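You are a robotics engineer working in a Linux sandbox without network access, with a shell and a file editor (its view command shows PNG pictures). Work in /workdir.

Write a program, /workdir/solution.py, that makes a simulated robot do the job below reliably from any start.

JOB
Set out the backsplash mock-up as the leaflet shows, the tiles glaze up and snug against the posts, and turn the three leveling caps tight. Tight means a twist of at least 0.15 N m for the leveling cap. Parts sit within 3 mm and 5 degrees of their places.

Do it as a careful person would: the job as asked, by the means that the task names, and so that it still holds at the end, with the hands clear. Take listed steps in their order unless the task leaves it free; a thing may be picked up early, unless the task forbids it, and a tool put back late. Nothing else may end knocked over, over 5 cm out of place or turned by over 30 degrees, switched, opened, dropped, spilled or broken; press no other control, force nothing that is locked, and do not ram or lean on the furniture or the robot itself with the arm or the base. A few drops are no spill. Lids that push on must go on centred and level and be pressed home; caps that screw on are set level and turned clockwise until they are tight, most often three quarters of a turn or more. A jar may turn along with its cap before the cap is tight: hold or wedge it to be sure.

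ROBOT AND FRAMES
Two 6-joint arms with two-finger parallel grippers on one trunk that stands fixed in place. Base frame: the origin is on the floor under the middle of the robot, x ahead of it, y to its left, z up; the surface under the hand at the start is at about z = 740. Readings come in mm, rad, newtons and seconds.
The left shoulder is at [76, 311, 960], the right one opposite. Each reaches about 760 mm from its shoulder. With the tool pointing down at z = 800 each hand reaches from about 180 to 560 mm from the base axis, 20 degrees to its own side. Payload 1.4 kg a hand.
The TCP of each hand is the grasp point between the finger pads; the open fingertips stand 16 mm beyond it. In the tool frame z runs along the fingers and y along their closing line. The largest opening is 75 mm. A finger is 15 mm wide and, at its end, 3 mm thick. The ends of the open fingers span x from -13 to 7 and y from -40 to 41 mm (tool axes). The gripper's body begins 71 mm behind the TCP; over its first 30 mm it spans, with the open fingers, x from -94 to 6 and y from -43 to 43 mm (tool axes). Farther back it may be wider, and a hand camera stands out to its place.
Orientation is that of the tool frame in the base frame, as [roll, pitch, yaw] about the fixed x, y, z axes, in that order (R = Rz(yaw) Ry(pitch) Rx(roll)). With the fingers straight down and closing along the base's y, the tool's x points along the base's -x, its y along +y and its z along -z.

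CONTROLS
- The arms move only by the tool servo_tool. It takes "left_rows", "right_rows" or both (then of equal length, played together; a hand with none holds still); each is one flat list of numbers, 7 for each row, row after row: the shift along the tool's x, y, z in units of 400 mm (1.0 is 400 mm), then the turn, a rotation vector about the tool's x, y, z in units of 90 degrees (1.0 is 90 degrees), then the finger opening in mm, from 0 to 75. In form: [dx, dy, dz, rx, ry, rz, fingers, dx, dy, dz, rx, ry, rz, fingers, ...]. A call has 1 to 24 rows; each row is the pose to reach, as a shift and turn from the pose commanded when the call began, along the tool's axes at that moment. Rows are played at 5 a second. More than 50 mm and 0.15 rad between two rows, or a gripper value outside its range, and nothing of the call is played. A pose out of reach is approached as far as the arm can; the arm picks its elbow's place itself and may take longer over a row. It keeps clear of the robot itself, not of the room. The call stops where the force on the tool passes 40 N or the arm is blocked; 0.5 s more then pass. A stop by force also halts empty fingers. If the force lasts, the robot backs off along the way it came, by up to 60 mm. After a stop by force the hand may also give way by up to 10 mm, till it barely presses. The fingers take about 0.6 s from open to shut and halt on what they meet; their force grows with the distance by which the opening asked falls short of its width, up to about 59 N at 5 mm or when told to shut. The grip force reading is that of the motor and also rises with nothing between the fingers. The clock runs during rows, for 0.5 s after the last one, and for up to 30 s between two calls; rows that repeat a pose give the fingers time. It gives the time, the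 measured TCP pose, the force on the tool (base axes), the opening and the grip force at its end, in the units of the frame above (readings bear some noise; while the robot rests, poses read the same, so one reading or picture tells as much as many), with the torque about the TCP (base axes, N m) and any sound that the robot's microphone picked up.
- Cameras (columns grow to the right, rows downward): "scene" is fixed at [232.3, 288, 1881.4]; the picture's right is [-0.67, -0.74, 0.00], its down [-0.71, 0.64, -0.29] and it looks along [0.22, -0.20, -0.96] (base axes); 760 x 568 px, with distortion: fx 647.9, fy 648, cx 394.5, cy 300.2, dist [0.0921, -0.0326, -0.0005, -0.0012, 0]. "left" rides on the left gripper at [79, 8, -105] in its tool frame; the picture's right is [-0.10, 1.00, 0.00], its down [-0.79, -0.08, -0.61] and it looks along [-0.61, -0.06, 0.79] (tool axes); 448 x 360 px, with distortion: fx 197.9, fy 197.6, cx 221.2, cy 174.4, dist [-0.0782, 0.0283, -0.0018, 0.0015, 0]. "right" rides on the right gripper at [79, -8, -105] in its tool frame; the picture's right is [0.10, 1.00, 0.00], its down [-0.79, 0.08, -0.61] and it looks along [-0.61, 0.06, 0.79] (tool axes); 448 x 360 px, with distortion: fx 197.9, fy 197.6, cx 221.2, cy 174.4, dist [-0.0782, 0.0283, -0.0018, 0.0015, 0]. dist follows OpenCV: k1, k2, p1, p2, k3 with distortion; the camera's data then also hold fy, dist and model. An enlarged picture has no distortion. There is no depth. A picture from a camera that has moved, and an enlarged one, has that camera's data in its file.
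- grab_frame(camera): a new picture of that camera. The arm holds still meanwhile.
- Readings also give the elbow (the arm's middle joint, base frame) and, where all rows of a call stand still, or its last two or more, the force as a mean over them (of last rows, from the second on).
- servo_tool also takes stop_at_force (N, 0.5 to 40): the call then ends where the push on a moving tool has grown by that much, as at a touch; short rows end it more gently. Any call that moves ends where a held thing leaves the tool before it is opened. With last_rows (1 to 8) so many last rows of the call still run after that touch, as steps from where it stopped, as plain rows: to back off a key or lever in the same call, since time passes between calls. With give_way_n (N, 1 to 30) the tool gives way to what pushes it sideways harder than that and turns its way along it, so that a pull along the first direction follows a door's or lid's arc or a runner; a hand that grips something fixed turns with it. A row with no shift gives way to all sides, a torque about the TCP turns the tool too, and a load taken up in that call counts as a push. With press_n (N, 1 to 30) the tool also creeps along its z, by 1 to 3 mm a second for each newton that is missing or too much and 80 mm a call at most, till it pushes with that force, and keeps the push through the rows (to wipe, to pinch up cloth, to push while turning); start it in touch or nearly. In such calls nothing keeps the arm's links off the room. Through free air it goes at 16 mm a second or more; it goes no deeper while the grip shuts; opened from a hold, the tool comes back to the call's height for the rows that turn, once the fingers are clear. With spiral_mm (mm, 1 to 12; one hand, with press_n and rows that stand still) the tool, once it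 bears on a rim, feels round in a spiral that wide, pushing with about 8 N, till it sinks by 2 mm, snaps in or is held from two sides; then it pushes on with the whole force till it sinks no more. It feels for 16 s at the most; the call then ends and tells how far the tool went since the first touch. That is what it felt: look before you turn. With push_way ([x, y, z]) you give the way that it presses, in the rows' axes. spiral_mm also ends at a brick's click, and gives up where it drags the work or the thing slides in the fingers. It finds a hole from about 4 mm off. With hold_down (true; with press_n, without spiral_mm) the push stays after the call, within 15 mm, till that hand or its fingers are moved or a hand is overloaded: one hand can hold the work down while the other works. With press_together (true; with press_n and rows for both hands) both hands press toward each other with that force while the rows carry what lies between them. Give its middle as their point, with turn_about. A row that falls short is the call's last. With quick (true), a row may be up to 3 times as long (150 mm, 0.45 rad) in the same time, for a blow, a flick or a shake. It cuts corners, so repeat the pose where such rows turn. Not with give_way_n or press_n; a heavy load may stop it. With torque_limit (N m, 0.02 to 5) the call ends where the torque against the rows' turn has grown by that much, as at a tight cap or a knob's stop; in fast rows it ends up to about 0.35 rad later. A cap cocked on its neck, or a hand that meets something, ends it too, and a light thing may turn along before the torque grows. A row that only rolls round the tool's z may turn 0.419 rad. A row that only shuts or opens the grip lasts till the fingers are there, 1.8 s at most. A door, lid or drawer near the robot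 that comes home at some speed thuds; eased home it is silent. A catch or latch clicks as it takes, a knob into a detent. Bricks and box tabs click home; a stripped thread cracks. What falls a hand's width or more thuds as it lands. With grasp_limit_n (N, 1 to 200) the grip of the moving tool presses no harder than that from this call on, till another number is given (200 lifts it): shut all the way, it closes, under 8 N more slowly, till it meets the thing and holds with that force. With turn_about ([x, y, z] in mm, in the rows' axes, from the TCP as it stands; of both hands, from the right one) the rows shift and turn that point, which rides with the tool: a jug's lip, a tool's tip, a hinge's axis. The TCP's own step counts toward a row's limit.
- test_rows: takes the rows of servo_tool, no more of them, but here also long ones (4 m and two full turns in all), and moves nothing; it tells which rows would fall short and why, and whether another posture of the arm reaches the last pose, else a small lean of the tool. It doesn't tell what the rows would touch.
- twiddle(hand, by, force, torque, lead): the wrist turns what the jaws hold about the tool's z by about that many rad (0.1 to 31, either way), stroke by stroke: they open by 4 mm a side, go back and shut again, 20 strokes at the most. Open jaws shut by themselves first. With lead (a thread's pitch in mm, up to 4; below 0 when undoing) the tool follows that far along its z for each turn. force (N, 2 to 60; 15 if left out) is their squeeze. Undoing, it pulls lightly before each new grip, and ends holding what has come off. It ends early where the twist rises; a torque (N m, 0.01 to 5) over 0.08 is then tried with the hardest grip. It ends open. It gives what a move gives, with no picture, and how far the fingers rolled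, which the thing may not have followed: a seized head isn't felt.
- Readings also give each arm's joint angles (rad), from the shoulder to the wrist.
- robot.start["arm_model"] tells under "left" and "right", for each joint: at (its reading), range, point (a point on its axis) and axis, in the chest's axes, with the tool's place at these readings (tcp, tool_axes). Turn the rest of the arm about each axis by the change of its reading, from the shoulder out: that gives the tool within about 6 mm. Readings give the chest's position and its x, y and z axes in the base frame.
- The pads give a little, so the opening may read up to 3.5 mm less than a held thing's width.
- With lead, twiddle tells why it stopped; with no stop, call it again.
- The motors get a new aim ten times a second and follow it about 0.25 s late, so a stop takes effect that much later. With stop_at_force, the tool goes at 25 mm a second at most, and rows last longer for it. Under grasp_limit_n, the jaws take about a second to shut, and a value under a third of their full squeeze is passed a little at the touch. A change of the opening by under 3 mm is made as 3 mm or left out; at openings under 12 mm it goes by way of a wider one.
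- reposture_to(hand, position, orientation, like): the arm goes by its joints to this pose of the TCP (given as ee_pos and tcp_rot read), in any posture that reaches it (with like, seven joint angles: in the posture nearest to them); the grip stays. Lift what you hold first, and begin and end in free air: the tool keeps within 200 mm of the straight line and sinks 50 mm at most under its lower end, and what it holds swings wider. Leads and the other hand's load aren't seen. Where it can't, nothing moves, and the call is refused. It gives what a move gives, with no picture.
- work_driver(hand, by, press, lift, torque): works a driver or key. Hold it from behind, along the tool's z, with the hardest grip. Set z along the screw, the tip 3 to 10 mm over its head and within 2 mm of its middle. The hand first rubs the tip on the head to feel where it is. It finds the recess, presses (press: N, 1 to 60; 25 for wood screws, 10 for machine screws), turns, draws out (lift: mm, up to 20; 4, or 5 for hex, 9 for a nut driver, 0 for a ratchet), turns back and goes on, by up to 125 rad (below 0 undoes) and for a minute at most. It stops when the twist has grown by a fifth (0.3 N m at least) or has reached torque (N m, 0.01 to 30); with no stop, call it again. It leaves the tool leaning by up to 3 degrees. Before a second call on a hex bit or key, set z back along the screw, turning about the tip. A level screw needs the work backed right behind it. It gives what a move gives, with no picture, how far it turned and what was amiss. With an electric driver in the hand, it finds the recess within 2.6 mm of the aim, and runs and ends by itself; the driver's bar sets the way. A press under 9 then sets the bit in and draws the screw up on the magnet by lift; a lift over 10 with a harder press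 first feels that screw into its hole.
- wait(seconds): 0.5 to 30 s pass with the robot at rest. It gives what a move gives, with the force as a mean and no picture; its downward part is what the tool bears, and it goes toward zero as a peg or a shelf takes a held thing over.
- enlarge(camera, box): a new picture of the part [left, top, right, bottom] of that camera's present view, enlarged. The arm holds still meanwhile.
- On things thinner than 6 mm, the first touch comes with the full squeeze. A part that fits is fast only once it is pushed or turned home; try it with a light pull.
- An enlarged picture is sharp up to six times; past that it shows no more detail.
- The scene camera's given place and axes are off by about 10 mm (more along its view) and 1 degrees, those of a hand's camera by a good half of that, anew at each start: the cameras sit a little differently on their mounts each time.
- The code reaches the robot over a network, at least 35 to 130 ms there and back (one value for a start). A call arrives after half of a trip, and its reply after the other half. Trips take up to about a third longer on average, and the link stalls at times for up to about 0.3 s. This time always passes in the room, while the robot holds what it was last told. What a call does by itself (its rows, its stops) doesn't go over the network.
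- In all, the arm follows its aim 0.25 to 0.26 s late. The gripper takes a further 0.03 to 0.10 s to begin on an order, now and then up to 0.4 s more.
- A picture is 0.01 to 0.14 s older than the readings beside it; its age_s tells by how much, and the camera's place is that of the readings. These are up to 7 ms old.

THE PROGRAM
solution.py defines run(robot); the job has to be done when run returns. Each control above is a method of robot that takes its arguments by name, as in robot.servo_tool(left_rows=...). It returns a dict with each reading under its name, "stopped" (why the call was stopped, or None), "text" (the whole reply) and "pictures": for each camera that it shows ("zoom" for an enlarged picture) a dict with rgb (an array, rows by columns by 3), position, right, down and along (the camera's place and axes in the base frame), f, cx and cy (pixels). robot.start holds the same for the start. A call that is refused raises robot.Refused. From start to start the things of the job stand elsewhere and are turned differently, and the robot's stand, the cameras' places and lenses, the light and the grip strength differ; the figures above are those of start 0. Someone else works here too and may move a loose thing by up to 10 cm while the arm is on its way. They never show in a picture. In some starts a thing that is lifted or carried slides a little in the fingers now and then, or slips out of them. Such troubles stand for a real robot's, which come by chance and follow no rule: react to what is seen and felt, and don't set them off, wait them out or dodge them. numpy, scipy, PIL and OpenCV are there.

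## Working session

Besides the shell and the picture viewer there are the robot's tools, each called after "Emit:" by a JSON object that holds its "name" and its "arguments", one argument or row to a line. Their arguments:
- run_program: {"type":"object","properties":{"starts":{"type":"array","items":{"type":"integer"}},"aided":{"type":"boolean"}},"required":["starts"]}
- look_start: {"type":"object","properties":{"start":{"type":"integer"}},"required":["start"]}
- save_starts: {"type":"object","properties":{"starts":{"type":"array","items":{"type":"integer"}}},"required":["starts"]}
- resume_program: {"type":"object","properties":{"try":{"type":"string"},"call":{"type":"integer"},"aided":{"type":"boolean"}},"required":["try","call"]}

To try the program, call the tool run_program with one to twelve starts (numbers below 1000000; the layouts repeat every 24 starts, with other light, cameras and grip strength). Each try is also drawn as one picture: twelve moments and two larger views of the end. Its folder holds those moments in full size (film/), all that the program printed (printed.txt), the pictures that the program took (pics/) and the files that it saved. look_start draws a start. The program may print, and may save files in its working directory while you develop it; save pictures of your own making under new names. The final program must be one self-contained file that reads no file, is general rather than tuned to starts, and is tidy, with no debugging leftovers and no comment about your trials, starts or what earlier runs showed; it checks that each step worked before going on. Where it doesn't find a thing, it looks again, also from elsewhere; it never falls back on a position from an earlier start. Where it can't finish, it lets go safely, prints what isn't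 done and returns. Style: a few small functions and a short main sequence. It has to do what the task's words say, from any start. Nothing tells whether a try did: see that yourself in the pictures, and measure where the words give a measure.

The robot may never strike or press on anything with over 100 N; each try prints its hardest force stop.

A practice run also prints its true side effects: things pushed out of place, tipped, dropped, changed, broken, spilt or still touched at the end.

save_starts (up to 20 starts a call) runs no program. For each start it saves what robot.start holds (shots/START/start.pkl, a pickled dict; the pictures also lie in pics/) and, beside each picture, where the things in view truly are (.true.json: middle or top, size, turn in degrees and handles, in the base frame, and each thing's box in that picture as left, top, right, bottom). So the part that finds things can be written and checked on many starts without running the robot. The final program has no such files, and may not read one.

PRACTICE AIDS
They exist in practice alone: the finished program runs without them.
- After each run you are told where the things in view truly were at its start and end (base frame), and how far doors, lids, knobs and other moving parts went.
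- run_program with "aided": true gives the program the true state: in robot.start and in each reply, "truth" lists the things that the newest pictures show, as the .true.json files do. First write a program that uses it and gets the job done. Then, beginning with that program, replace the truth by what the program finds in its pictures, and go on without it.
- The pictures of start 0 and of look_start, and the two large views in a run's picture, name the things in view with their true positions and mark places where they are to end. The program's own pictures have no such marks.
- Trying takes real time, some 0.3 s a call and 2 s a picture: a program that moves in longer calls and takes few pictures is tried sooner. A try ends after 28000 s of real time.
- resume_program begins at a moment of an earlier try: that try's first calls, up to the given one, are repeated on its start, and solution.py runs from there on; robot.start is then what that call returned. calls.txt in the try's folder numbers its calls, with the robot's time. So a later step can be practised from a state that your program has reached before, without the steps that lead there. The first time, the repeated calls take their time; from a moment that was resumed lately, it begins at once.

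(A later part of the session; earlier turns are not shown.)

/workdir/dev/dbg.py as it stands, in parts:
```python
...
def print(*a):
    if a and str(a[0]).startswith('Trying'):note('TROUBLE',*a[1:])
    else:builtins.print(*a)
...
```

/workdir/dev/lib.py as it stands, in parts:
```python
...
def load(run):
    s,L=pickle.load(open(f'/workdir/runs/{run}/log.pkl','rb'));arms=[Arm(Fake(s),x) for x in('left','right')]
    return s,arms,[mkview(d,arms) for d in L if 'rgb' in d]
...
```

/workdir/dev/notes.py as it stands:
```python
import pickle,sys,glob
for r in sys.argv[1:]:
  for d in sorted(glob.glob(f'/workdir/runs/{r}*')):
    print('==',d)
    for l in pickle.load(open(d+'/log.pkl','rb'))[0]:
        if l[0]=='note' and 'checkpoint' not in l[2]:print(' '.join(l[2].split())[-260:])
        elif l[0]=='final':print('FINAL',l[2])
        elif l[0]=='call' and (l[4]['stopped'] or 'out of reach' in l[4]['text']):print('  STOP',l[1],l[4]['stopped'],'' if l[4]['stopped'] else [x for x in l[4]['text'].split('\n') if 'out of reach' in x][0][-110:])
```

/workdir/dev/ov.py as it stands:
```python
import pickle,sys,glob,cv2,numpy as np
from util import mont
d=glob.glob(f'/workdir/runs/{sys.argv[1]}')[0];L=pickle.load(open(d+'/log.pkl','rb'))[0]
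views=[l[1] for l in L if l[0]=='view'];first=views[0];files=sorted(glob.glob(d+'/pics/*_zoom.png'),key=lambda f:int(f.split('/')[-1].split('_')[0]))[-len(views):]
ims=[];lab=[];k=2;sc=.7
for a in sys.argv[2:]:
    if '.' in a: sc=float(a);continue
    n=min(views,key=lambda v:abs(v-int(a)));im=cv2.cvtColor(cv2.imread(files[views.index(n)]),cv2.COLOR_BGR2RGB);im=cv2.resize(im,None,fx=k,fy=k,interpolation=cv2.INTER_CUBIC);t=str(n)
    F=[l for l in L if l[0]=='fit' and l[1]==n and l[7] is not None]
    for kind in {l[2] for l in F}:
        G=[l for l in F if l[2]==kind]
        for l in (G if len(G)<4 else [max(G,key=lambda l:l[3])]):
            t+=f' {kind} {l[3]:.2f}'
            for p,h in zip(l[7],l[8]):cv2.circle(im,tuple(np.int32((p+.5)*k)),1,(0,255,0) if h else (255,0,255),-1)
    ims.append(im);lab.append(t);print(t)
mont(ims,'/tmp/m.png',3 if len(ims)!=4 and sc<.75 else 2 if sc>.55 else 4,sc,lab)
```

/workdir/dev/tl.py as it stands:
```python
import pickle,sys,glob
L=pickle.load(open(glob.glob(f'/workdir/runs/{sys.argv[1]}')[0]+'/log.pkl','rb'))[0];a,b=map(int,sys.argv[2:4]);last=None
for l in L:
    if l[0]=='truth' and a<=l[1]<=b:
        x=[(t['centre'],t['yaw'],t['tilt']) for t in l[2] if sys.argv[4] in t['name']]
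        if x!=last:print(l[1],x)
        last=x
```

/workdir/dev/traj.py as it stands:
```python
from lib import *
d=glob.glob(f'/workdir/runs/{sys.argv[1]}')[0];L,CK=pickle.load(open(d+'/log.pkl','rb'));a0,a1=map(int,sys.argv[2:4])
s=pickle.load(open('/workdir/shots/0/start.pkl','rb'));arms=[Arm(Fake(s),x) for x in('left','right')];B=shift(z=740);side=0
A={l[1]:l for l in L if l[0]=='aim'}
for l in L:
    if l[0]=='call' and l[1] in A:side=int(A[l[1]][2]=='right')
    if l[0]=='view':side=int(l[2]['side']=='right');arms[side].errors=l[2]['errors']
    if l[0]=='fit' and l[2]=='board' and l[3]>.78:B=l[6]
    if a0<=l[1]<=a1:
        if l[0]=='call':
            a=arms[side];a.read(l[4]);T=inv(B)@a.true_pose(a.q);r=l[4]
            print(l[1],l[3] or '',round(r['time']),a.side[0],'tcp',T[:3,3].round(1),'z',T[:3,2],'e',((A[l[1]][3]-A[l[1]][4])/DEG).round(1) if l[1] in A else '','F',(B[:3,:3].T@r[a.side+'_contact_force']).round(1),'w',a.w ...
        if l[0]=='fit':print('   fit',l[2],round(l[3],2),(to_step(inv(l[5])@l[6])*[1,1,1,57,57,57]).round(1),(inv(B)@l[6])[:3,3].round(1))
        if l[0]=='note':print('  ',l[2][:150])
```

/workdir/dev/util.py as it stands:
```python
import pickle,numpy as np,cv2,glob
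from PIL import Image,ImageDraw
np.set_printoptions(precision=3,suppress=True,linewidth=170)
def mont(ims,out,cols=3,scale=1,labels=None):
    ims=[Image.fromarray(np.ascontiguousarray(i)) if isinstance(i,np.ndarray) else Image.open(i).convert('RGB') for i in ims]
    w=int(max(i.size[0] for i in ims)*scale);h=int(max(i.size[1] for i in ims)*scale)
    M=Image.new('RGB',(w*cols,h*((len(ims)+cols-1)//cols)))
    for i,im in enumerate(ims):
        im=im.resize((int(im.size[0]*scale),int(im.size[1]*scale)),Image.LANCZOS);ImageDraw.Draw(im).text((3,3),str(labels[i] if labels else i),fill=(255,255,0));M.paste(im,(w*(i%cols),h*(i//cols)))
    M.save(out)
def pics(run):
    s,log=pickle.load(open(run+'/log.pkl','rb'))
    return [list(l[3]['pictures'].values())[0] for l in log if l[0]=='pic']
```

View /tmp/m.png

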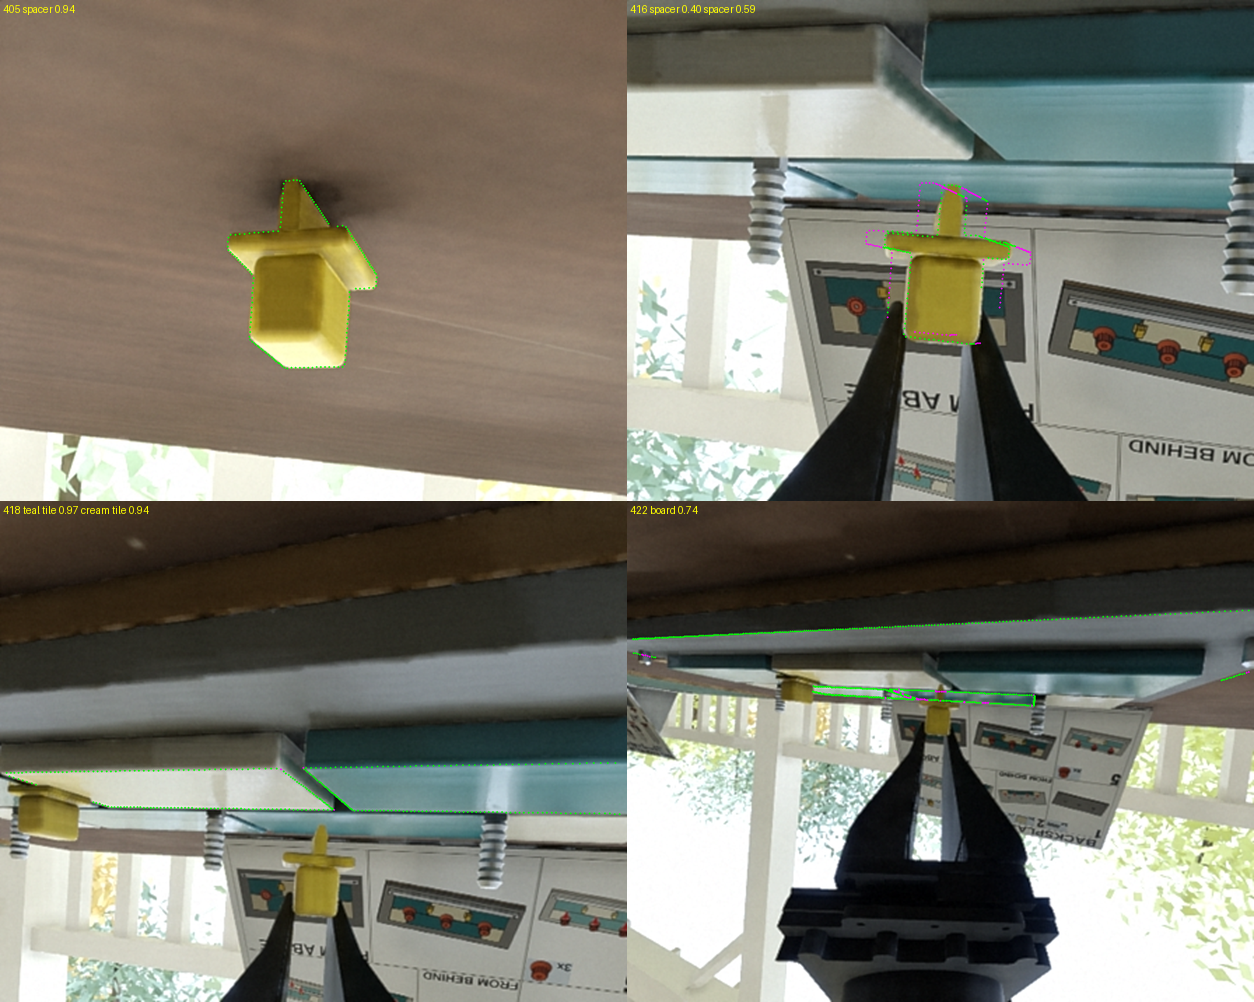

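```bash
cd /workdir/dev; python3 traj.py 033_start2 241 276 | cut -c1-150; python3 tl.py 033_start2 241 276 teal | cut -c1-200;  python3 traj.py 033_start5 500 523 | cut -c1-150; python3 ov.py 033_start2 245 246 249 250 267 268
```

```text
241  492 l tcp [-330.6  130.4   -2.3] z [-0.59  0.38 -0.71] e [-0.1  0.5 -0.6 -0.2  0.   0.1] F [-2.4 -4.7  0.4] w 49.0 q [-0.32  1.13 -0.53  0.7   0.
242  494 l tcp [-331.9  127.    19.5] z [-0.6   0.38 -0.71] e [ 0.   0.2 -1.4  0.4  0.5 -0.1] F [ 0.7  3.1 -1.3] w 49.0 q [-0.32  1.08 -0.52  0.75  0.
   [242 t494] pick teal tile l c 0.73 lean 45  w 49.00  [ 2.   0.   2.7  0.  -0.1  0. ]
243  499 l tcp [-158.2   -8.2   90.8] z [ 0.48  0.18 -0.86] e  F [-0.1  0.7 -1.4] w 49.0 q [-0.5   0.63 -0.05  0.54 -0.36  0.38] 
244  502 l tcp [-114.3  -49.8   42.4] z [ 0.7  -0.01 -0.71] e [ 0.  -0.3 -0.3 -0.7 -0.5  0.1] F [-0.1  0.2 -0.9] w 49.0 q [-0.55  0.64  0.22  0.21 -0.
   fit teal tile 0.88 [-2.5  0.5 -0.2 -0.1 -0.5  0.2] [-109.   -49.2   20.2]
   [245 t502] held True [-2.5  0.5 -0.2 -0.1 -0.5  0.2]
   fit board 0.76 [ 1.5 -0.3  0.5  0.2 -0.1 -0. ] [ 1.5 -0.3  0.5]
247  505 l tcp [-110.5  -49.7   23.3] z [ 0.7  -0.   -0.71] e [-0.1 -0.1 -0.4 -0.6 -0.3  0.1] F [ 1.9  2.7 -1.6] w 49.0 q [-0.56  0.69  0.23  0.14 -0.
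   fit teal tile 0.91 [-0.1  0.  -0.1 -0.1 -0.  -0.1] [-105.2  -48.9    1. ]
   fit board 0.82 [ 0.1 -0.6  0.6  0.2 -0.1 -0.3] [ 0.  0. -0.]
250  507 l tcp [-109.7  -47.6   23.5] z [ 0.7  -0.   -0.71] e [-0.1 -0.2 -0.3 -0.3 -0.6  0.1] F [-0.5 -0.5 -0.6] w 49.0 q [-0.56  0.69  0.23  0.13 -0.
251  508 l tcp [-109.8  -47.4   23.7] z [ 0.7  -0.   -0.71] e [-0.1 -0.2 -0.2 -0.5 -0.5  0. ] F [-1.4 -1.3 -2.6] w 49.0 q [-0.56  0.69  0.23  0.13 -0.
252  509 l tcp [-110.1  -46.8   23.8] z [ 0.7  -0.   -0.71] e [-0.2 -0.2 -0.1 -0.6 -0.3 -0.2] F [-1.3 -2.4  0.3] w 60.0 q [-0.56  0.69  0.23  0.13 -0.
253  511 l tcp [-110.3  -46.6   53. ] z [ 0.7  -0.   -0.71] e [ 0.  -0.1  0.   0.  -0.1  0. ] F [-0.5  2.6 -1.4] w 60.0 q [-0.56  0.63  0.2   0.23 -0.
254  515 l tcp [-87.9 -37.7  60.5] z [ 0.13  0.15 -0.98] e [-0.   0.1 -0.1 -0.3  0.1 -0.1] F [-3.3 -3.9 -1.2] w 75.0 q [-0.74  0.97 -0.58  0.95 -0.02 
   fit board 0.94 [-1.  -0.6 -1.6 -0.3  0.2  0. ] [-0.  0.  0.]
   fit teal tile 0.91 [ 1.3  0.6 -0.1 -0.1 -0.1 -0.4] [-103.2  -46.    -0.1]
   [256 t515] inspect teal tile [-105.  -27.] [  1.6 -19.2  -0.1  -0.3] true-me [ 1.2 -1.   0.1  0.3  0. ]
257  521 l tcp [-593.6 -272.   261. ] z [-0.18  0.12 -0.98] e  F [-1.9  2.9  1.5] w 75.0 q [ 0.91 -0.21  0.24  1.3   0.01  0.01] 
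258  522 l tcp [-593.  -271.3  261.1] z [-0.17  0.12 -0.98] e [-0.2  0.6 -0.4 -0.1 -0.3 -0.5] F [ 2.  -1.6 -2.3] w 75.0 q [ 0.9  -0.21  0.24  1.3   0.
259  528 l tcp [-593.1 -271.2  261.2] z [-0.17  0.12 -0.98] e  F [ 1.2 -1.6 -1.9] w 75.0 q [ 0.9  -0.21  0.24  1.3   0.01  0.01] 
260  529 r tcp [-132.6  -49.4   63.7] z [-0.09 -0.   -1.  ] e [-0.3  1.  -1.8  1.1 -0.1 -0.2] F [ 3.4 -3.8  0.5] w 68.5 q [ 0.78  0.93 -0.52  1.04  0.
   fit teal tile 0.94 [1.3 0.5 1.2 0.2 0.6 0.1] [-101.9  -45.5    1.1]
262  532 r tcp [-130.1  -47.    34. ] z [-0.08 -0.   -1.  ] e [-0.1 -0.1 -0.1 -0.1  0.1 -0.2] F [ 1.1 -2.8 -0.7] w 68.5 q [ 0.78  0.98 -0.49  0.97  0.
263  534 r tcp [-129.7  -46.3   18.7] z [-0.08 -0.   -1.  ] e [-0.   0.2 -0.6  0.3  0.1  0.1] F [ 6.4 -4.5  0.4] w 68.5 q [ 0.77  1.   -0.46  0.92  0.
264  535 r tcp [-129.5  -45.7   18.9] z [-0.08 -0.   -1.  ] e [ 0.1  0.2 -0.5  0.2  0.1  0.1] F [ 0.4 -1.6 -0.4] w 49.2 q [ 0.77  1.   -0.46  0.92  0.
265  537 r tcp [-129.6  -46.6   38.9] z [-0.08 -0.01 -1.  ] e [-0.1 -0.9  0.3  0.1 -0.1 -0. ] F [ 3.8 -3.4 -0.7] w 49.2 q [ 0.77  0.98 -0.5   0.99  0.
   [265 t537] pick teal tile r c 0.67 lean 5  w 49.20  [-1.3  0.  -0.2  0.  -0.1  0. ]
266  539 r tcp [-130.7  -48.2   36.8] z [-0.08 -0.01 -1.  ] e [ 0.1 -0.5 -0.6  0.7 -0.2 -0.2] F [-3.7  3.6 -0.5] w 49.2 q [ 0.78  0.98 -0.49  0.98  0.
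   fit teal tile 0.7 [0.4 0.1 0.4 0.1 0.3 0.1] [-102.3  -48.1   18.6]
   fit teal tile 0.9 [-0.1  0.2  1.5  0.9  2.7  0.1] [-102.8  -48.    19.7]
   [267 t539] held True [-0.1  0.2  1.5  0.9  2.7  0.1]
   fit board 0.96 [-2.5  0.9  0.4 -0.1  0.1  0.2] [ 0.  0. -0.]
269  542 r tcp [-133.5  -46.6   19.5] z [-0.04 -0.02 -1.  ] e [-0.  -0.3  0.6 -0.3 -0.2 -0. ] F [-0.2  0.2  0.9] w 49.2 q [ 0.79  1.07 -0.6   1.03  0.
   fit teal tile 0.82 [ 0.3 -0.  -0.7 -0.  -1.4  0. ] [-104.6  -46.8    2.9]
   fit board 0.82 [ 0.2 -0.1 -1.3  0.   0.1  0. ] [0. 0. 0.]
272  543 r tcp [-134.   -46.1   20.7] z [-0.03 -0.02 -1.  ] e [-0.  -0.4  0.9 -0.5 -0.2 -0. ] F [-2.   1.7 -0.4] w 60.3 q [ 0.79  1.07 -0.61  1.04  0.
273  545 r tcp [-133.5  -46.4   44.5] z [-0.03 -0.02 -1.  ] e [-0.  -0.9  0.1  0.2  0.1  0. ] F [-6.3  5.8 -0.6] w 60.3 q [ 0.79  1.06 -0.67  1.12  0.
274  549 r tcp [-121.6  -28.6   64.9] z [-0.08  0.11 -0.99] e [-0.   0.3 -0.4 -0.1  0.  -0. ] F [ 0.  -1.  -0.3] w 75.0 q [ 0.69  0.96 -0.59  1.   -0.
   fit board 0.9 [ 1.2  0.6  0.6  0.1 -0.1 -0. ] [0. 0. 0.]
   fit teal tile 0.92 [-1.6  0.5 -0.1 -0.1  0.1  0. ] [-106.4  -46.2   -0.1]
   [276 t549] inspect teal tile [-105.  -27.] [ -1.6 -19.4  -0.1   0. ] true-me [-0.6  0.2  0.1 -0.   0. ]
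245 [([495.0, -68.0, 769.0], 90.0, 0), ([495.0, -172.0, 769.0], 90.0, 0), ([419.0, -12.0, 789.0], -90.0, 1), ([280.0, 292.0, 745.0], 140.0, 0)]
248 [([495.0, -68.0, 769.0], 90.0, 0), ([495.0, -172.0, 769.0], 90.0, 0), ([419.0, -16.0, 770.0], -90.0, 1), ([280.0, 292.0, 745.0], 140.0, 0)]
255 [([495.0, -68.0, 769.0], 90.0, 0), ([495.0, -172.0, 769.0], 90.0, 0), ([421.0, -18.0, 769.0], -90.0, 0), ([280.0, 292.0, 745.0], 140.0, 0)]
267 [([495.0, -68.0, 769.0], 90.0, 0), ([495.0, -172.0, 769.0], 90.0, 0), ([420.0, -18.0, 786.0], -90.0, 1), ([280.0, 292.0, 745.0], 140.0, 0)]
270 [([495.0, -68.0, 769.0], 90.0, 0), ([495.0, -172.0, 769.0], 90.0, 0), ([422.0, -13.0, 772.0], -90.0, 3), ([280.0, 292.0, 745.0], 140.0, 0)]
275 [([495.0, -68.0, 769.0], 90.0, 0), ([495.0, -172.0, 769.0], 90.0, 0), ([422.0, -13.0, 769.0], -90.0, 0), ([280.0, 292.0, 745.0], 140.0, 0)]
500  921 l tcp [-330.5   69.9   -5. ] z [ 0.7  -0.04 -0.71] e [-0.2  0.  -0.4 -0.3 -0.  -0.2] F [ 0.4 -5.4  0.5] w 68.8 q [ 0.07  1.06 -0.38  0.96 -0.
501  923 l tcp [-330.5   70.7   -4.6] z [ 0.71 -0.04 -0.71] e [-0.2 -0.  -0.2 -0.3  0.  -0.2] F [ 0.3  0.4 -0.4] w 49.1 q [ 0.07  1.06 -0.39  0.96 -0.
502  925 l tcp [-331.    68.9   16. ] z [ 0.71 -0.04 -0.71] e [-0.1 -0.6 -0.2  0.2 -0.7  0. ] F [-0.2  3.1 -2. ] w 49.1 q [ 0.07  1.02 -0.4   1.02 -0.
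   [502 t925] pick teal tile l c 1.00 lean 45  w 49.10  [-0.2 -0.   0.3 -0.   0.1  0. ]
503  930 l tcp [ 79.5 -49.1  35.7] z [ 0.7  -0.01 -0.71] e [ 0.  -0.6 -0.4 -0.8 -0.5 -0. ] F [ 6.8  5.2 -3. ] w 49.1 q [-0.81  1.01 -0.41  0.3  -0.49 
   fit teal tile 0.89 [-2.7  0.2  0.5 -0.4 -0.  -0.1] [104.9 -49.   17.4]
   [504 t930] held True [-2.7  0.2  0.5 -0.4 -0.  -0.1]
   fit board 0.77 [-2.5  1.6  1.4  0.2  0.1  0.1] [-2.5  1.6  1.4]
506  932 l tcp [ 75.5 -45.3  18.9] z [ 0.71 -0.01 -0.71] e [-0.  -0.3 -0.2 -0.8 -0.2 -0.4] F [-5.5 -4.8  0.3] w 49.1 q [-0.8   1.04 -0.39  0.25 -0.5  
507  934 l tcp [ 75.6 -45.6  32.7] z [ 0.7  -0.01 -0.71] e [ 0.1 -0.7 -0.3 -0.6 -0.4 -0.1] F [ 1.4  0.  -1.5] w 49.1 q [-0.8   1.01 -0.41  0.29 -0.5  
508  936 l tcp [ 74.9 -44.9  19.2] z [ 0.7  -0.   -0.71] e [-0.1 -0.3 -0.5 -0.5 -0.2 -0.1] F [-2.  -2.3 -0.4] w 49.1 q [-0.8   1.04 -0.39  0.25 -0.5  
509  938 l tcp [ 76.7 -47.   32.5] z [ 0.7  -0.01 -0.71] e [ 0.1 -0.8 -0.6 -0.3 -0.4  0. ] F [ 8.4  8.  -3. ] w 49.1 q [-0.81  1.02 -0.41  0.3  -0.5  
510  940 l tcp [ 75.2 -46.8  19.7] z [ 0.7  -0.01 -0.71] e [-0.  -0.3 -0.5 -1.  -0.3 -0. ] F [-7.  -7.3  0.2] w 49.1 q [-0.81  1.04 -0.4   0.27 -0.5  
   fit teal tile 0.91 [-0.4  0.1  0.   0.1  0.2 -0. ] [101.3 -47.1   1.4]
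   fit board 0.66 [ 0.8 -1.3 -0.9 -0.   0.  -0.1] [-1.7  0.3  0.5]
   fit board 0.66 [ 1.1 -1.1 -1.  -0.3  0.  -0.1] [-1.4  0.5  0.4]
513  942 l tcp [ 75.1 -45.3  20.5] z [ 0.7  -0.   -0.71] e [-0.1 -0.2 -0.4 -0.9 -0.4 -0. ] F [-1.1 -1.3 -1.2] w 49.1 q [-0.8   1.04 -0.39  0.26 -0.5  
514  943 l tcp [ 77.1 -46.6  21.1] z [ 0.7  -0.01 -0.71] e [ 0.1 -0.3 -0.3 -1.1 -0.4 -0.1] F [ 3.2  4.2 -2.3] w 49.1 q [-0.81  1.04 -0.4   0.26 -0.5  
515  945 l tcp [ 76.2 -42.8  21. ] z [ 0.7   0.01 -0.71] e [-0.  -0.2 -0.6 -0.4 -0.6 -0.1] F [ 4.4  4.4 -2.2] w 49.1 q [-0.8   1.03 -0.39  0.25 -0.49 
516  946 l tcp [ 76.3 -44.4  20. ] z [ 0.7   0.   -0.71] e [ 0.1 -0.3 -0.5 -0.8 -0.7  0.1] F [-6.7 -7.7 -0.3] w 49.1 q [-0.81  1.04 -0.39  0.25 -0.49 
517  947 l tcp [ 77.3 -43.3  21.6] z [ 0.71  0.   -0.71] e [-0.  -0.3 -0.4 -0.6 -0.3  0. ] F [-1.3 -1.5 -0.9] w 60.1 q [-0.8   1.04 -0.4   0.25 -0.5  
518  949 l tcp [ 77.4 -41.1  50.3] z [ 0.71  0.01 -0.71] e [-0.1 -0.2 -0.1  0.6 -0.2  0.1] F [-0.7 -2.4  0.2] w 60.1 q [-0.8   0.99 -0.42  0.32 -0.49 
519  955 l tcp [-518.   -81.1  234.8] z [-0.01  0.35 -0.94] e  F [-1.9  6.   3.2] w 60.1 q [ 0.44  0.12  0.06  1.04 -0.13  0.15] 
520  957 l tcp [-563.4 -252.8  263. ] z [-0.16  0.14 -0.98] e [ 0.3  0.1 -0.  -0.  -0.3  0.2] F [0.3 0.2 0.9] w 60.1 q [ 0.9  -0.2   0.23  1.3   0.   
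521  962 r tcp [ 97.8 -34.5  70.6] z [-0.01 -0.   -1.  ] e [-0.1  0.2 -0.4  0.2 -0.4  0. ] F [-1.   3.   0.1] w 75.0 q [ 0.3   0.76 -0.22  1.02  0.02 
   fit board 0.9 [ 3.8 -0.3 -1.4 -0.1 -0.1 -0.1] [0. 0. 0.]
   fit teal tile 0.29 [-0.7 -0.3  0.  -0.  -0.   0.2] [105.4 -45.6   0. ]
   fit teal tile 0.75 [ 1.7 -0.3  0.2 -0.  -0.   0.2] [ 99.  -45.7   0.2]
   fit teal tile 0.46 [-0.5  1.7 -0.2  0.1 -0.   0.2] [105.1 -43.7  -0.2]
   fit teal tile 0.28 [-0.6 -4.3  0.  -0.  -0.   0.2] [105.2 -45.6   0. ]
   fit teal tile 0.3 [ 0.4 -0.4  0.  -0.  -0.   0.2] [108.2 -45.6   0. ]
   fit teal tile 0.44 [ 1.7  0.2  0.2 -0.  -0.   0.2] [ 99.  -50.2   0.2]
   fit teal tile 0.94 [ 1.7  1.8  0.   0.1 -0.   0.2] [ 99.  -43.8   0. ]
   [523 t962] inspect teal tile [105. -27.] [ -5.8 -17.    0.    0.4] true-me [-0.4 -0.6 -0.  -0.4  0. ]
245 teal tile 0.88
246 board 0.76
249 board 0.82
249 board 0.82
267 teal tile 0.70 teal tile 0.90
268 board 0.96
```

View /tmp/m.png

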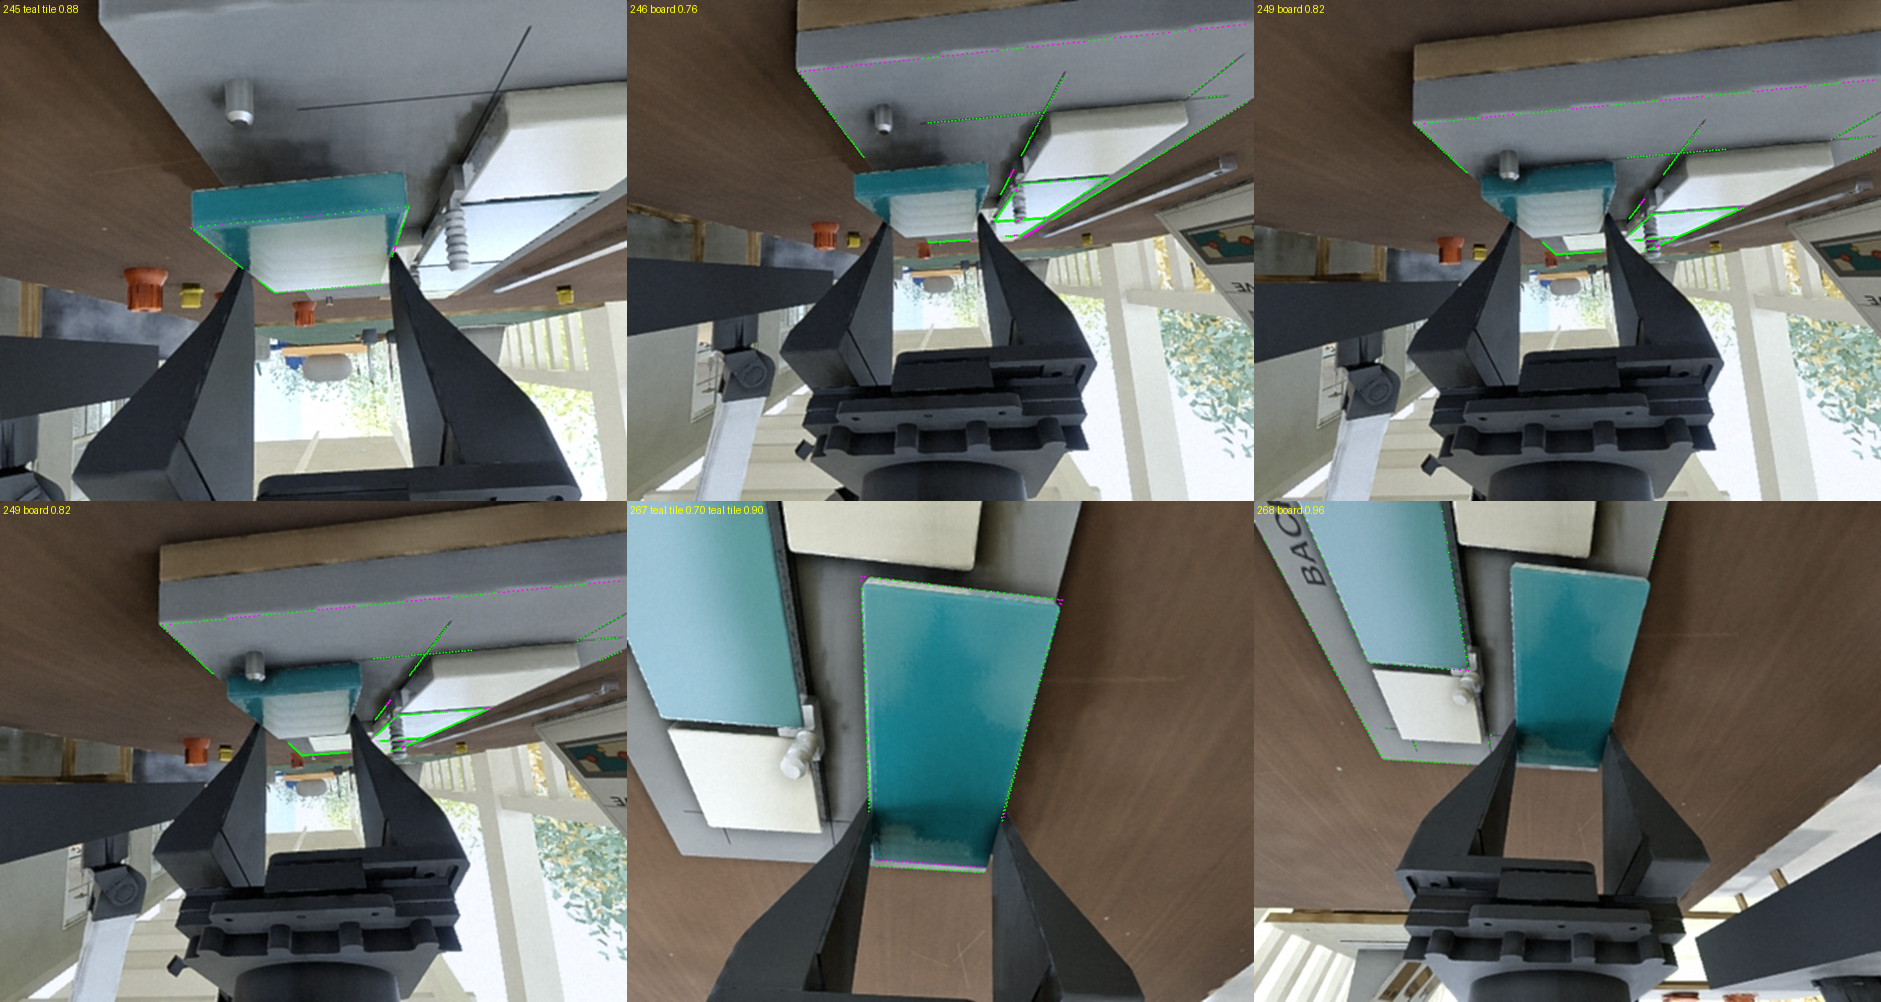

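```bash
cd /workdir/dev; python3 tl.py 033_start5 555 1090 "cream sub"; python3 tl.py 033_start5 555 1090 "trim";python3 tl.py 033_start5 555 1090 "board"; python3 - <<'E'
import pickle,glob
for d in sorted(glob.glob('/workdir/runs/03[123]*')):
    L=pickle.load(open(d+'/log.pkl','rb'))[0]
    for i,l in enumerate(L):
        if l[0]=='note' and 'held' in l[2] and L[i-2][0]=='fit': print(d[-10:],L[i-1][2],[round(x[3],2) for x in L[i-2:i]],l[2][-50:])
E
```

```text
555 [([448.0, -81.0, 769.0], 91.0, 0)]
613 [([448.0, -82.0, 769.0], 91.0, 0)]
651 [([448.0, -81.0, 769.0], 91.0, 0)]
671 [([448.0, -81.0, 769.0], 89.0, 0)]
885 [([447.0, -81.0, 769.0], 89.0, 0)]
955 [([447.0, -81.0, 769.0], 90.0, 0)]
993 [([446.0, -81.0, 769.0], 90.0, 0)]
1018 [([446.0, -81.0, 769.0], 89.0, 0)]
1064 [([446.0, -82.0, 769.0], 89.0, 0)]
555 [([611.0, -67.0, 745.0], -82.0, 0)]
625 [([409.0, -87.0, 787.0], -97.0, 6)]
628 [([413.0, -121.0, 870.0], -153.0, 23)]
630 [([408.0, -86.0, 785.0], -97.0, 6)]
637 [([412.0, -85.0, 780.0], -97.0, 7)]
651 [([406.0, -84.0, 784.0], -96.0, 7)]
657 [([411.0, -84.0, 780.0], -97.0, 7)]
671 [([408.0, -84.0, 785.0], -96.0, 7)]
677 [([414.0, -82.0, 783.0], -97.0, 7)]
683 [([406.0, -83.0, 774.0], -96.0, 20)]
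711 [([409.0, -85.0, 790.0], -88.0, 11)]
718 [([416.0, -86.0, 782.0], -88.0, 11)]
725 [([414.0, -85.0, 774.0], -89.0, 2)]
885 [([413.0, -85.0, 774.0], -89.0, 2)]
973 [([413.0, -85.0, 774.0], -88.0, 2)]
993 [([412.0, -85.0, 774.0], -89.0, 2)]
555 [([475.0, -83.0, 769.0], -88.0, 0)]
915 [([474.0, -83.0, 769.0], -88.0, 0)]
1025 [([473.0, -83.0, 769.0], -88.0, 0)]
031_start3 half tile [0.64, 0.71] [156 t302] held False [ 0.  0.  0.  0. -0. -0.]
032_start1 teal tile [0.74, 0.76] [404 t714] held False [0. 0. 0. 0. 0. 0.]
032_start2 teal tile [0.73, 0.75] [270 t524] held False [ 0. -0.  0. -0. -0.  0.]
032_start2 spacer [0.57, 0.74] 60 t871] held True [-3.4 -1.8  2.5 -1.7 -1.1 -0.4]
032_start4 teal tile [0.43, 0.53] [113 t234] held False [ 0.  0.  0.  0. -0.  0.]
033_start2 teal tile [0.7, 0.9] 67 t539] held True [-0.1  0.2  1.5  0.9  2.7  0.1]
033_start2 teal tile [0.69, 0.73] [284 t562] held False [ 0. -0.  0. -0. -0.  0.]
033_start2 teal tile [0.69, 0.91] 07 t596] held True [-0.4  0.   1.6  0.6  2.4  0.1]
033_start2 teal tile [0.75, 0.94] 54 t691] held True [ 0.7  0.2 -1.4 -0.4 -5.6  0.1]
033_start2 spacer [0.4, 0.59] [416 t804] held False [ 0.  0. -0.  0.  0.  0.]
033_start5 teal tile [0.75, 0.67] [127 t273] held False [-0.  0.  0.  0.  0.  0.]
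033_start5 teal tile [0.69, 0.72] [462 t853] held False [0. 0. 0. 0. 0. 0.]
033_start5 trim [0.16, 0.21] [625 t1136] held False [ 0.  0.  0.  0. -0.  0.]
033_start5 trim [0.15, 0.18] [630 t1146] held False [ 0.  0.  0.  0. -0.  0.]
033_start5 trim [0.04, 0.08] [651 t1203] held False [ 0.  0.  0.  0. -0.  0.]
033_start5 trim [0.1, 0.1] [671 t1259] held False [ 0.  0.  0.  0. -0.  0.]
033_start6 trim [0.08, 0.16] [388 t741] held False [-0.  0.  0. -0. -0. -0.]
033_start6 trim [0.09, 0.15] [393 t750] held False [-0.  0.  0. -0. -0. -0.]
033_start6 trim [0.05, 0.1] [410 t802] held False [-0.  0.  0. -0. -0. -0.]
033_start6 trim [0.13, 0.1] [429 t857] held False [-0.  0.  0. -0. -0. -0.]
033_start7 half tile [0.77, 0.78] [155 t301] held False [-0.  0.  0.  0.  0. -0.]
033_start7 teal tile [0.77, 0.87] 75 t546] held True [ 2.4 -0.7  0.9 -1.7  1.3  0.1]
033_start7 trim [0.21, 0.19] [508 t942] held False [ 0.  0.  0.  0. -0.  0.]
033_start7 trim [0.22, 0.15] [513 t951] held False [ 0.  0.  0.  0. -0.  0.]
```

```bash
cd /workdir/dev; python3 notes.py 03 | grep -E "pick (spacer|cap|trim)" | awk '{for(i=1;i<=NF;i++)if($i=="w")w=$(i+1); printf "%s:%s ",$4,w}'; echo; python3 tl.py 033_start2 350 368 "teal sub" | cut -c1-250; python3 traj.py 033_start6 178 182 | cut -c1-200;  python3 traj.py 020_start0 333 337 | cut -c1-200; python3 traj.py 017_start3 107 111 | cut -c1-200
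```

```text
spacer:11.10 spacer:11.10 spacer:11.10 trim:13.50 trim:13.20 trim:13.50 cap:25.90 cap:25.70 cap:25.40 spacer:18.90 spacer:11.20 spacer:11.10 spacer:10.90 trim:13.00 trim:13.00 cap:25.90 cap:25.60 cap:26.10 spacer:11.00 spacer:10.80 spacer:11.10 spacer:11.00 trim:13.00 trim:13.30 cap:25.70 cap:25.60 cap:25.40 spacer:11.20 spacer:11.00 trim:13.00 trim:13.40 spacer:11.00 spacer:16.70 trim:13.00 trim:13.40 
354 [([495.0, -68.0, 769.0], 90.0, 0), ([495.0, -172.0, 769.0], 90.0, 0), ([441.0, -14.0, 769.0], -90.0, 0), ([421.0, -223.0, 786.0], -90.0, 5)]
359 [([495.0, -68.0, 769.0], 90.0, 0), ([495.0, -172.0, 769.0], 90.0, 0), ([441.0, -14.0, 769.0], -90.0, 0), ([421.0, -227.0, 770.0], -90.0, 1)]
365 [([495.0, -68.0, 769.0], 90.0, 0), ([495.0, -172.0, 769.0], 90.0, 0), ([441.0, -14.0, 769.0], -90.0, 0), ([421.0, -226.0, 769.0], -90.0, 0)]
178  360 r tcp [442.4 -29.8  14.2] z [ 0.4   0.13 -0.91] e [-0.2 -0.  -0.4  0.3  0.  -0. ] F [-1.2 -0.6  0.5] w 68.9 q [-0.11  0.57  0.36  0.43 -0.39  1.08] 
179  362 r tcp [441.4 -32.1  -3.3] z [ 0.4   0.12 -0.91] e [-0.3 -0.2 -0.4 -0.   0.1 -0.1] F [-0.7 -2.8 -0.5] w 68.9 q [-0.1   0.62  0.38  0.38 -0.39  1.08] 
180  364 r tcp [442.3 -32.1  -3.4] z [ 0.4   0.12 -0.91] e [-0.2 -0.2 -0.5  0.2  0.  -0. ] F [ 0.5 -0.2  0.6] w 48.8 q [-0.11  0.62  0.38  0.38 -0.39  1.08] 
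181  366 r tcp [441.  -32.7  20.2] z [ 0.4   0.12 -0.91] e  F [0.8 0.9 1.3] w 9.2 q [-0.1   0.56  0.36  0.46 -0.39  1.08] stopped in row 7 (right hand): the held thing left the tool; the comma
   [181 t366] TROUBLE the half tile is not in the fingers
182  370 r tcp [448.8  -9.1  52.9] z [-0.   -0.01 -1.  ] e [-0.2 -0.2  0.2 -0.3  0.1 -0.1] F [-0.8 -2.2 -1.1] w 75.0 q [-0.18  0.82 -0.25  0.99 -0.   -0.  ] 
333  655 r tcp [ 76.2 -44.7  36.2] z [-0.1 -0.  -1. ] e [-0.1 -0.1  0.2 -0.2  0.2  0. ] F [ 4.4 -6.4  0.3] w 68.7 q [ 0.64  0.93 -0.39  1.03  0.09 -0.84] 
334  657 r tcp [ 75.1 -44.5  20.6] z [-0.1   0.   -0.99] e [-0.1  0.2 -0.2  0.3  0.2 -0.1] F [ 1.4 -1.8 -0.6] w 68.7 q [ 0.64  0.94 -0.36  0.97  0.09 -0.83] 
335  659 r tcp [ 74.9 -44.7  20.5] z [-0.1   0.   -0.99] e [-0.1  0.1 -0.1  0.2  0.1 -0.1] F [ 2.1 -2.3 -0.6] w 49.2 q [ 0.64  0.95 -0.36  0.97  0.09 -0.83] 
336  661 r tcp [ 73.5 -43.8  46.5] z [-0.11  0.   -0.99] e  F [-0.7  2.  -0.2] w 0.0 q [ 0.64  0.91 -0.41  1.05  0.1  -0.84] stopped in row 6 (right hand): the held thing left the tool; the comma
   [336 t661] TROUBLE the teal tile is not in the fingers
   [336 t661] examine teal tile False [434.2 -64.8] vs exp [ 0.  0. -0.]
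337  666 r tcp [ 535.5 -201.8  259.6] z [ 0.18  0.23 -0.96] e  F [ 0.1  1.6 -0.5] w 0.0 q [-0.78 -0.12  0.19  1.27  0.   -0.06] 
107  202 l tcp [195.9 405.7  -4.1] z [ 0.08  0.02 -1.  ] e [-0.2  0.1 -0.4 -0.   0.1 -0. ] F [-3.9  2.  -0.2] w 69.0 q [-0.06  0.9  -0.15  0.72  0.03 -0.61] 
108  204 l tcp [198.3 404.8  -3. ] z [ 0.09  0.02 -1.  ] e [-0.1  0.1 -0.1  0.1  0.  -0.1] F [ 0.4  0.2 -0. ] w 69.0 q [-0.06  0.9  -0.16  0.72  0.04 -0.61] 
109  205 l tcp [198.4 404.7  -3.1] z [ 0.09  0.02 -1.  ] e [-0.1  0.1 -0.2  0.2  0.1 -0. ] F [ 0.7  0.4 -0. ] w 49.2 q [-0.06  0.9  -0.16  0.71  0.03 -0.61] 
110  207 l tcp [195.5 405.8  16.5] z [ 0.07  0.02 -1.  ] e [0. 0. 0. 0. 0. 0.] F [ 0.2 -0.1  0.2] w 1.8 q [-0.06  0.86 -0.18  0.78  0.03 -0.61] stopped in row 7 (left hand): the held thing left the to
   fit teal tile 0.33 [-0.4 -3.2 -1.5 -0.1  0.1 -0.1] [196.6 403.   -4.4]
   fit teal tile 0.97 [  0.3   0.3 -19.7   0.   -1.6  -0.4] [195.9 406.5 -22.6]
   [111 t207] pick teal tile l c 2.00 lean 5 stage w 1.80 [ 2.5  0.3 19.9 -0.2 -1.6  0.5]
```

```bash
cd /workdir/dev; ls; ls src; wc -l src/*; cat build.py
```

```text
build.py
cal009.pkl
cal_006_start0.pkl
cal_006_start25.pkl
dbg.py
e1.py
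e2.py
e3.py
e4.py
e5.py
ed.py
full.py
jt.py
kin0.py
lib.py
log.py
m1.py
m10.py
m2.py
m3.py
m4.py
m5.py
m6.py
m7.py
m8.py
m9.py
mont.py
notes.py
nt.sh
ov.py
p1.py
p10.py
p11.py
p12.py
p2.py
p3.py
p4.py
p5.py
p6.py
p7.py
p8.py
p9.py
res.py
src
src_v17
src_v20
src_v30
src_v32
t1.py
t10.py
t11.py
t12.py
t13.py
t14.py
t15.py
t16.py
t17.py
t18.py
t19.py
t2.py
t20.py
t21.py
t22.py
t23.py
t24.py
t25.py
t26.py
t27.py
t28.py
t29.py
t3.py
t30.py
t31.py
t32.py
t33.py
t4.py
t5.py
t6.py
t7.py
t8.py
t9.py
tl.py
traj.py
util.py
v0.py
10_geo.py
20_shapes.py
30_arm.py
40_vision.py
42_map.py
44_calib.py
50_bench.py
60_plan.py
70_skills.py
80_job.py
   81 src/10_geo.py
  134 src/20_shapes.py
  240 src/30_arm.py
  202 src/40_vision.py
   83 src/42_map.py
   36 src/44_calib.py
  258 src/50_bench.py
  238 src/60_plan.py
  334 src/70_skills.py
   58 src/80_job.py
 1664 total
import sys,glob,pickle,base64,zlib
src=''.join(open(f).read() for f in sorted(glob.glob('/workdir/dev/src/*.py')))
for f in sys.argv[1:]:
    if f.startswith('ck='):
        CKS={}
        for x in f[3:].split(','):
            r,n=x.split(':');ck=pickle.load(open(f'/workdir/runs/{r}/log.pkl','rb'))[1][n];print('resume',r,'at call',ck[0]);CKS[x]=ck
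        src+='\n\nCKS=pickle.loads(zlib.decompress(base64.b64decode(%r)))\n'%base64.b64encode(zlib.compress(pickle.dumps(CKS)))
    else: src+='\n\n'+open('/workdir/dev/'+f).read()
open('/workdir/solution.py','w').write(src.rstrip()+'\n')
```

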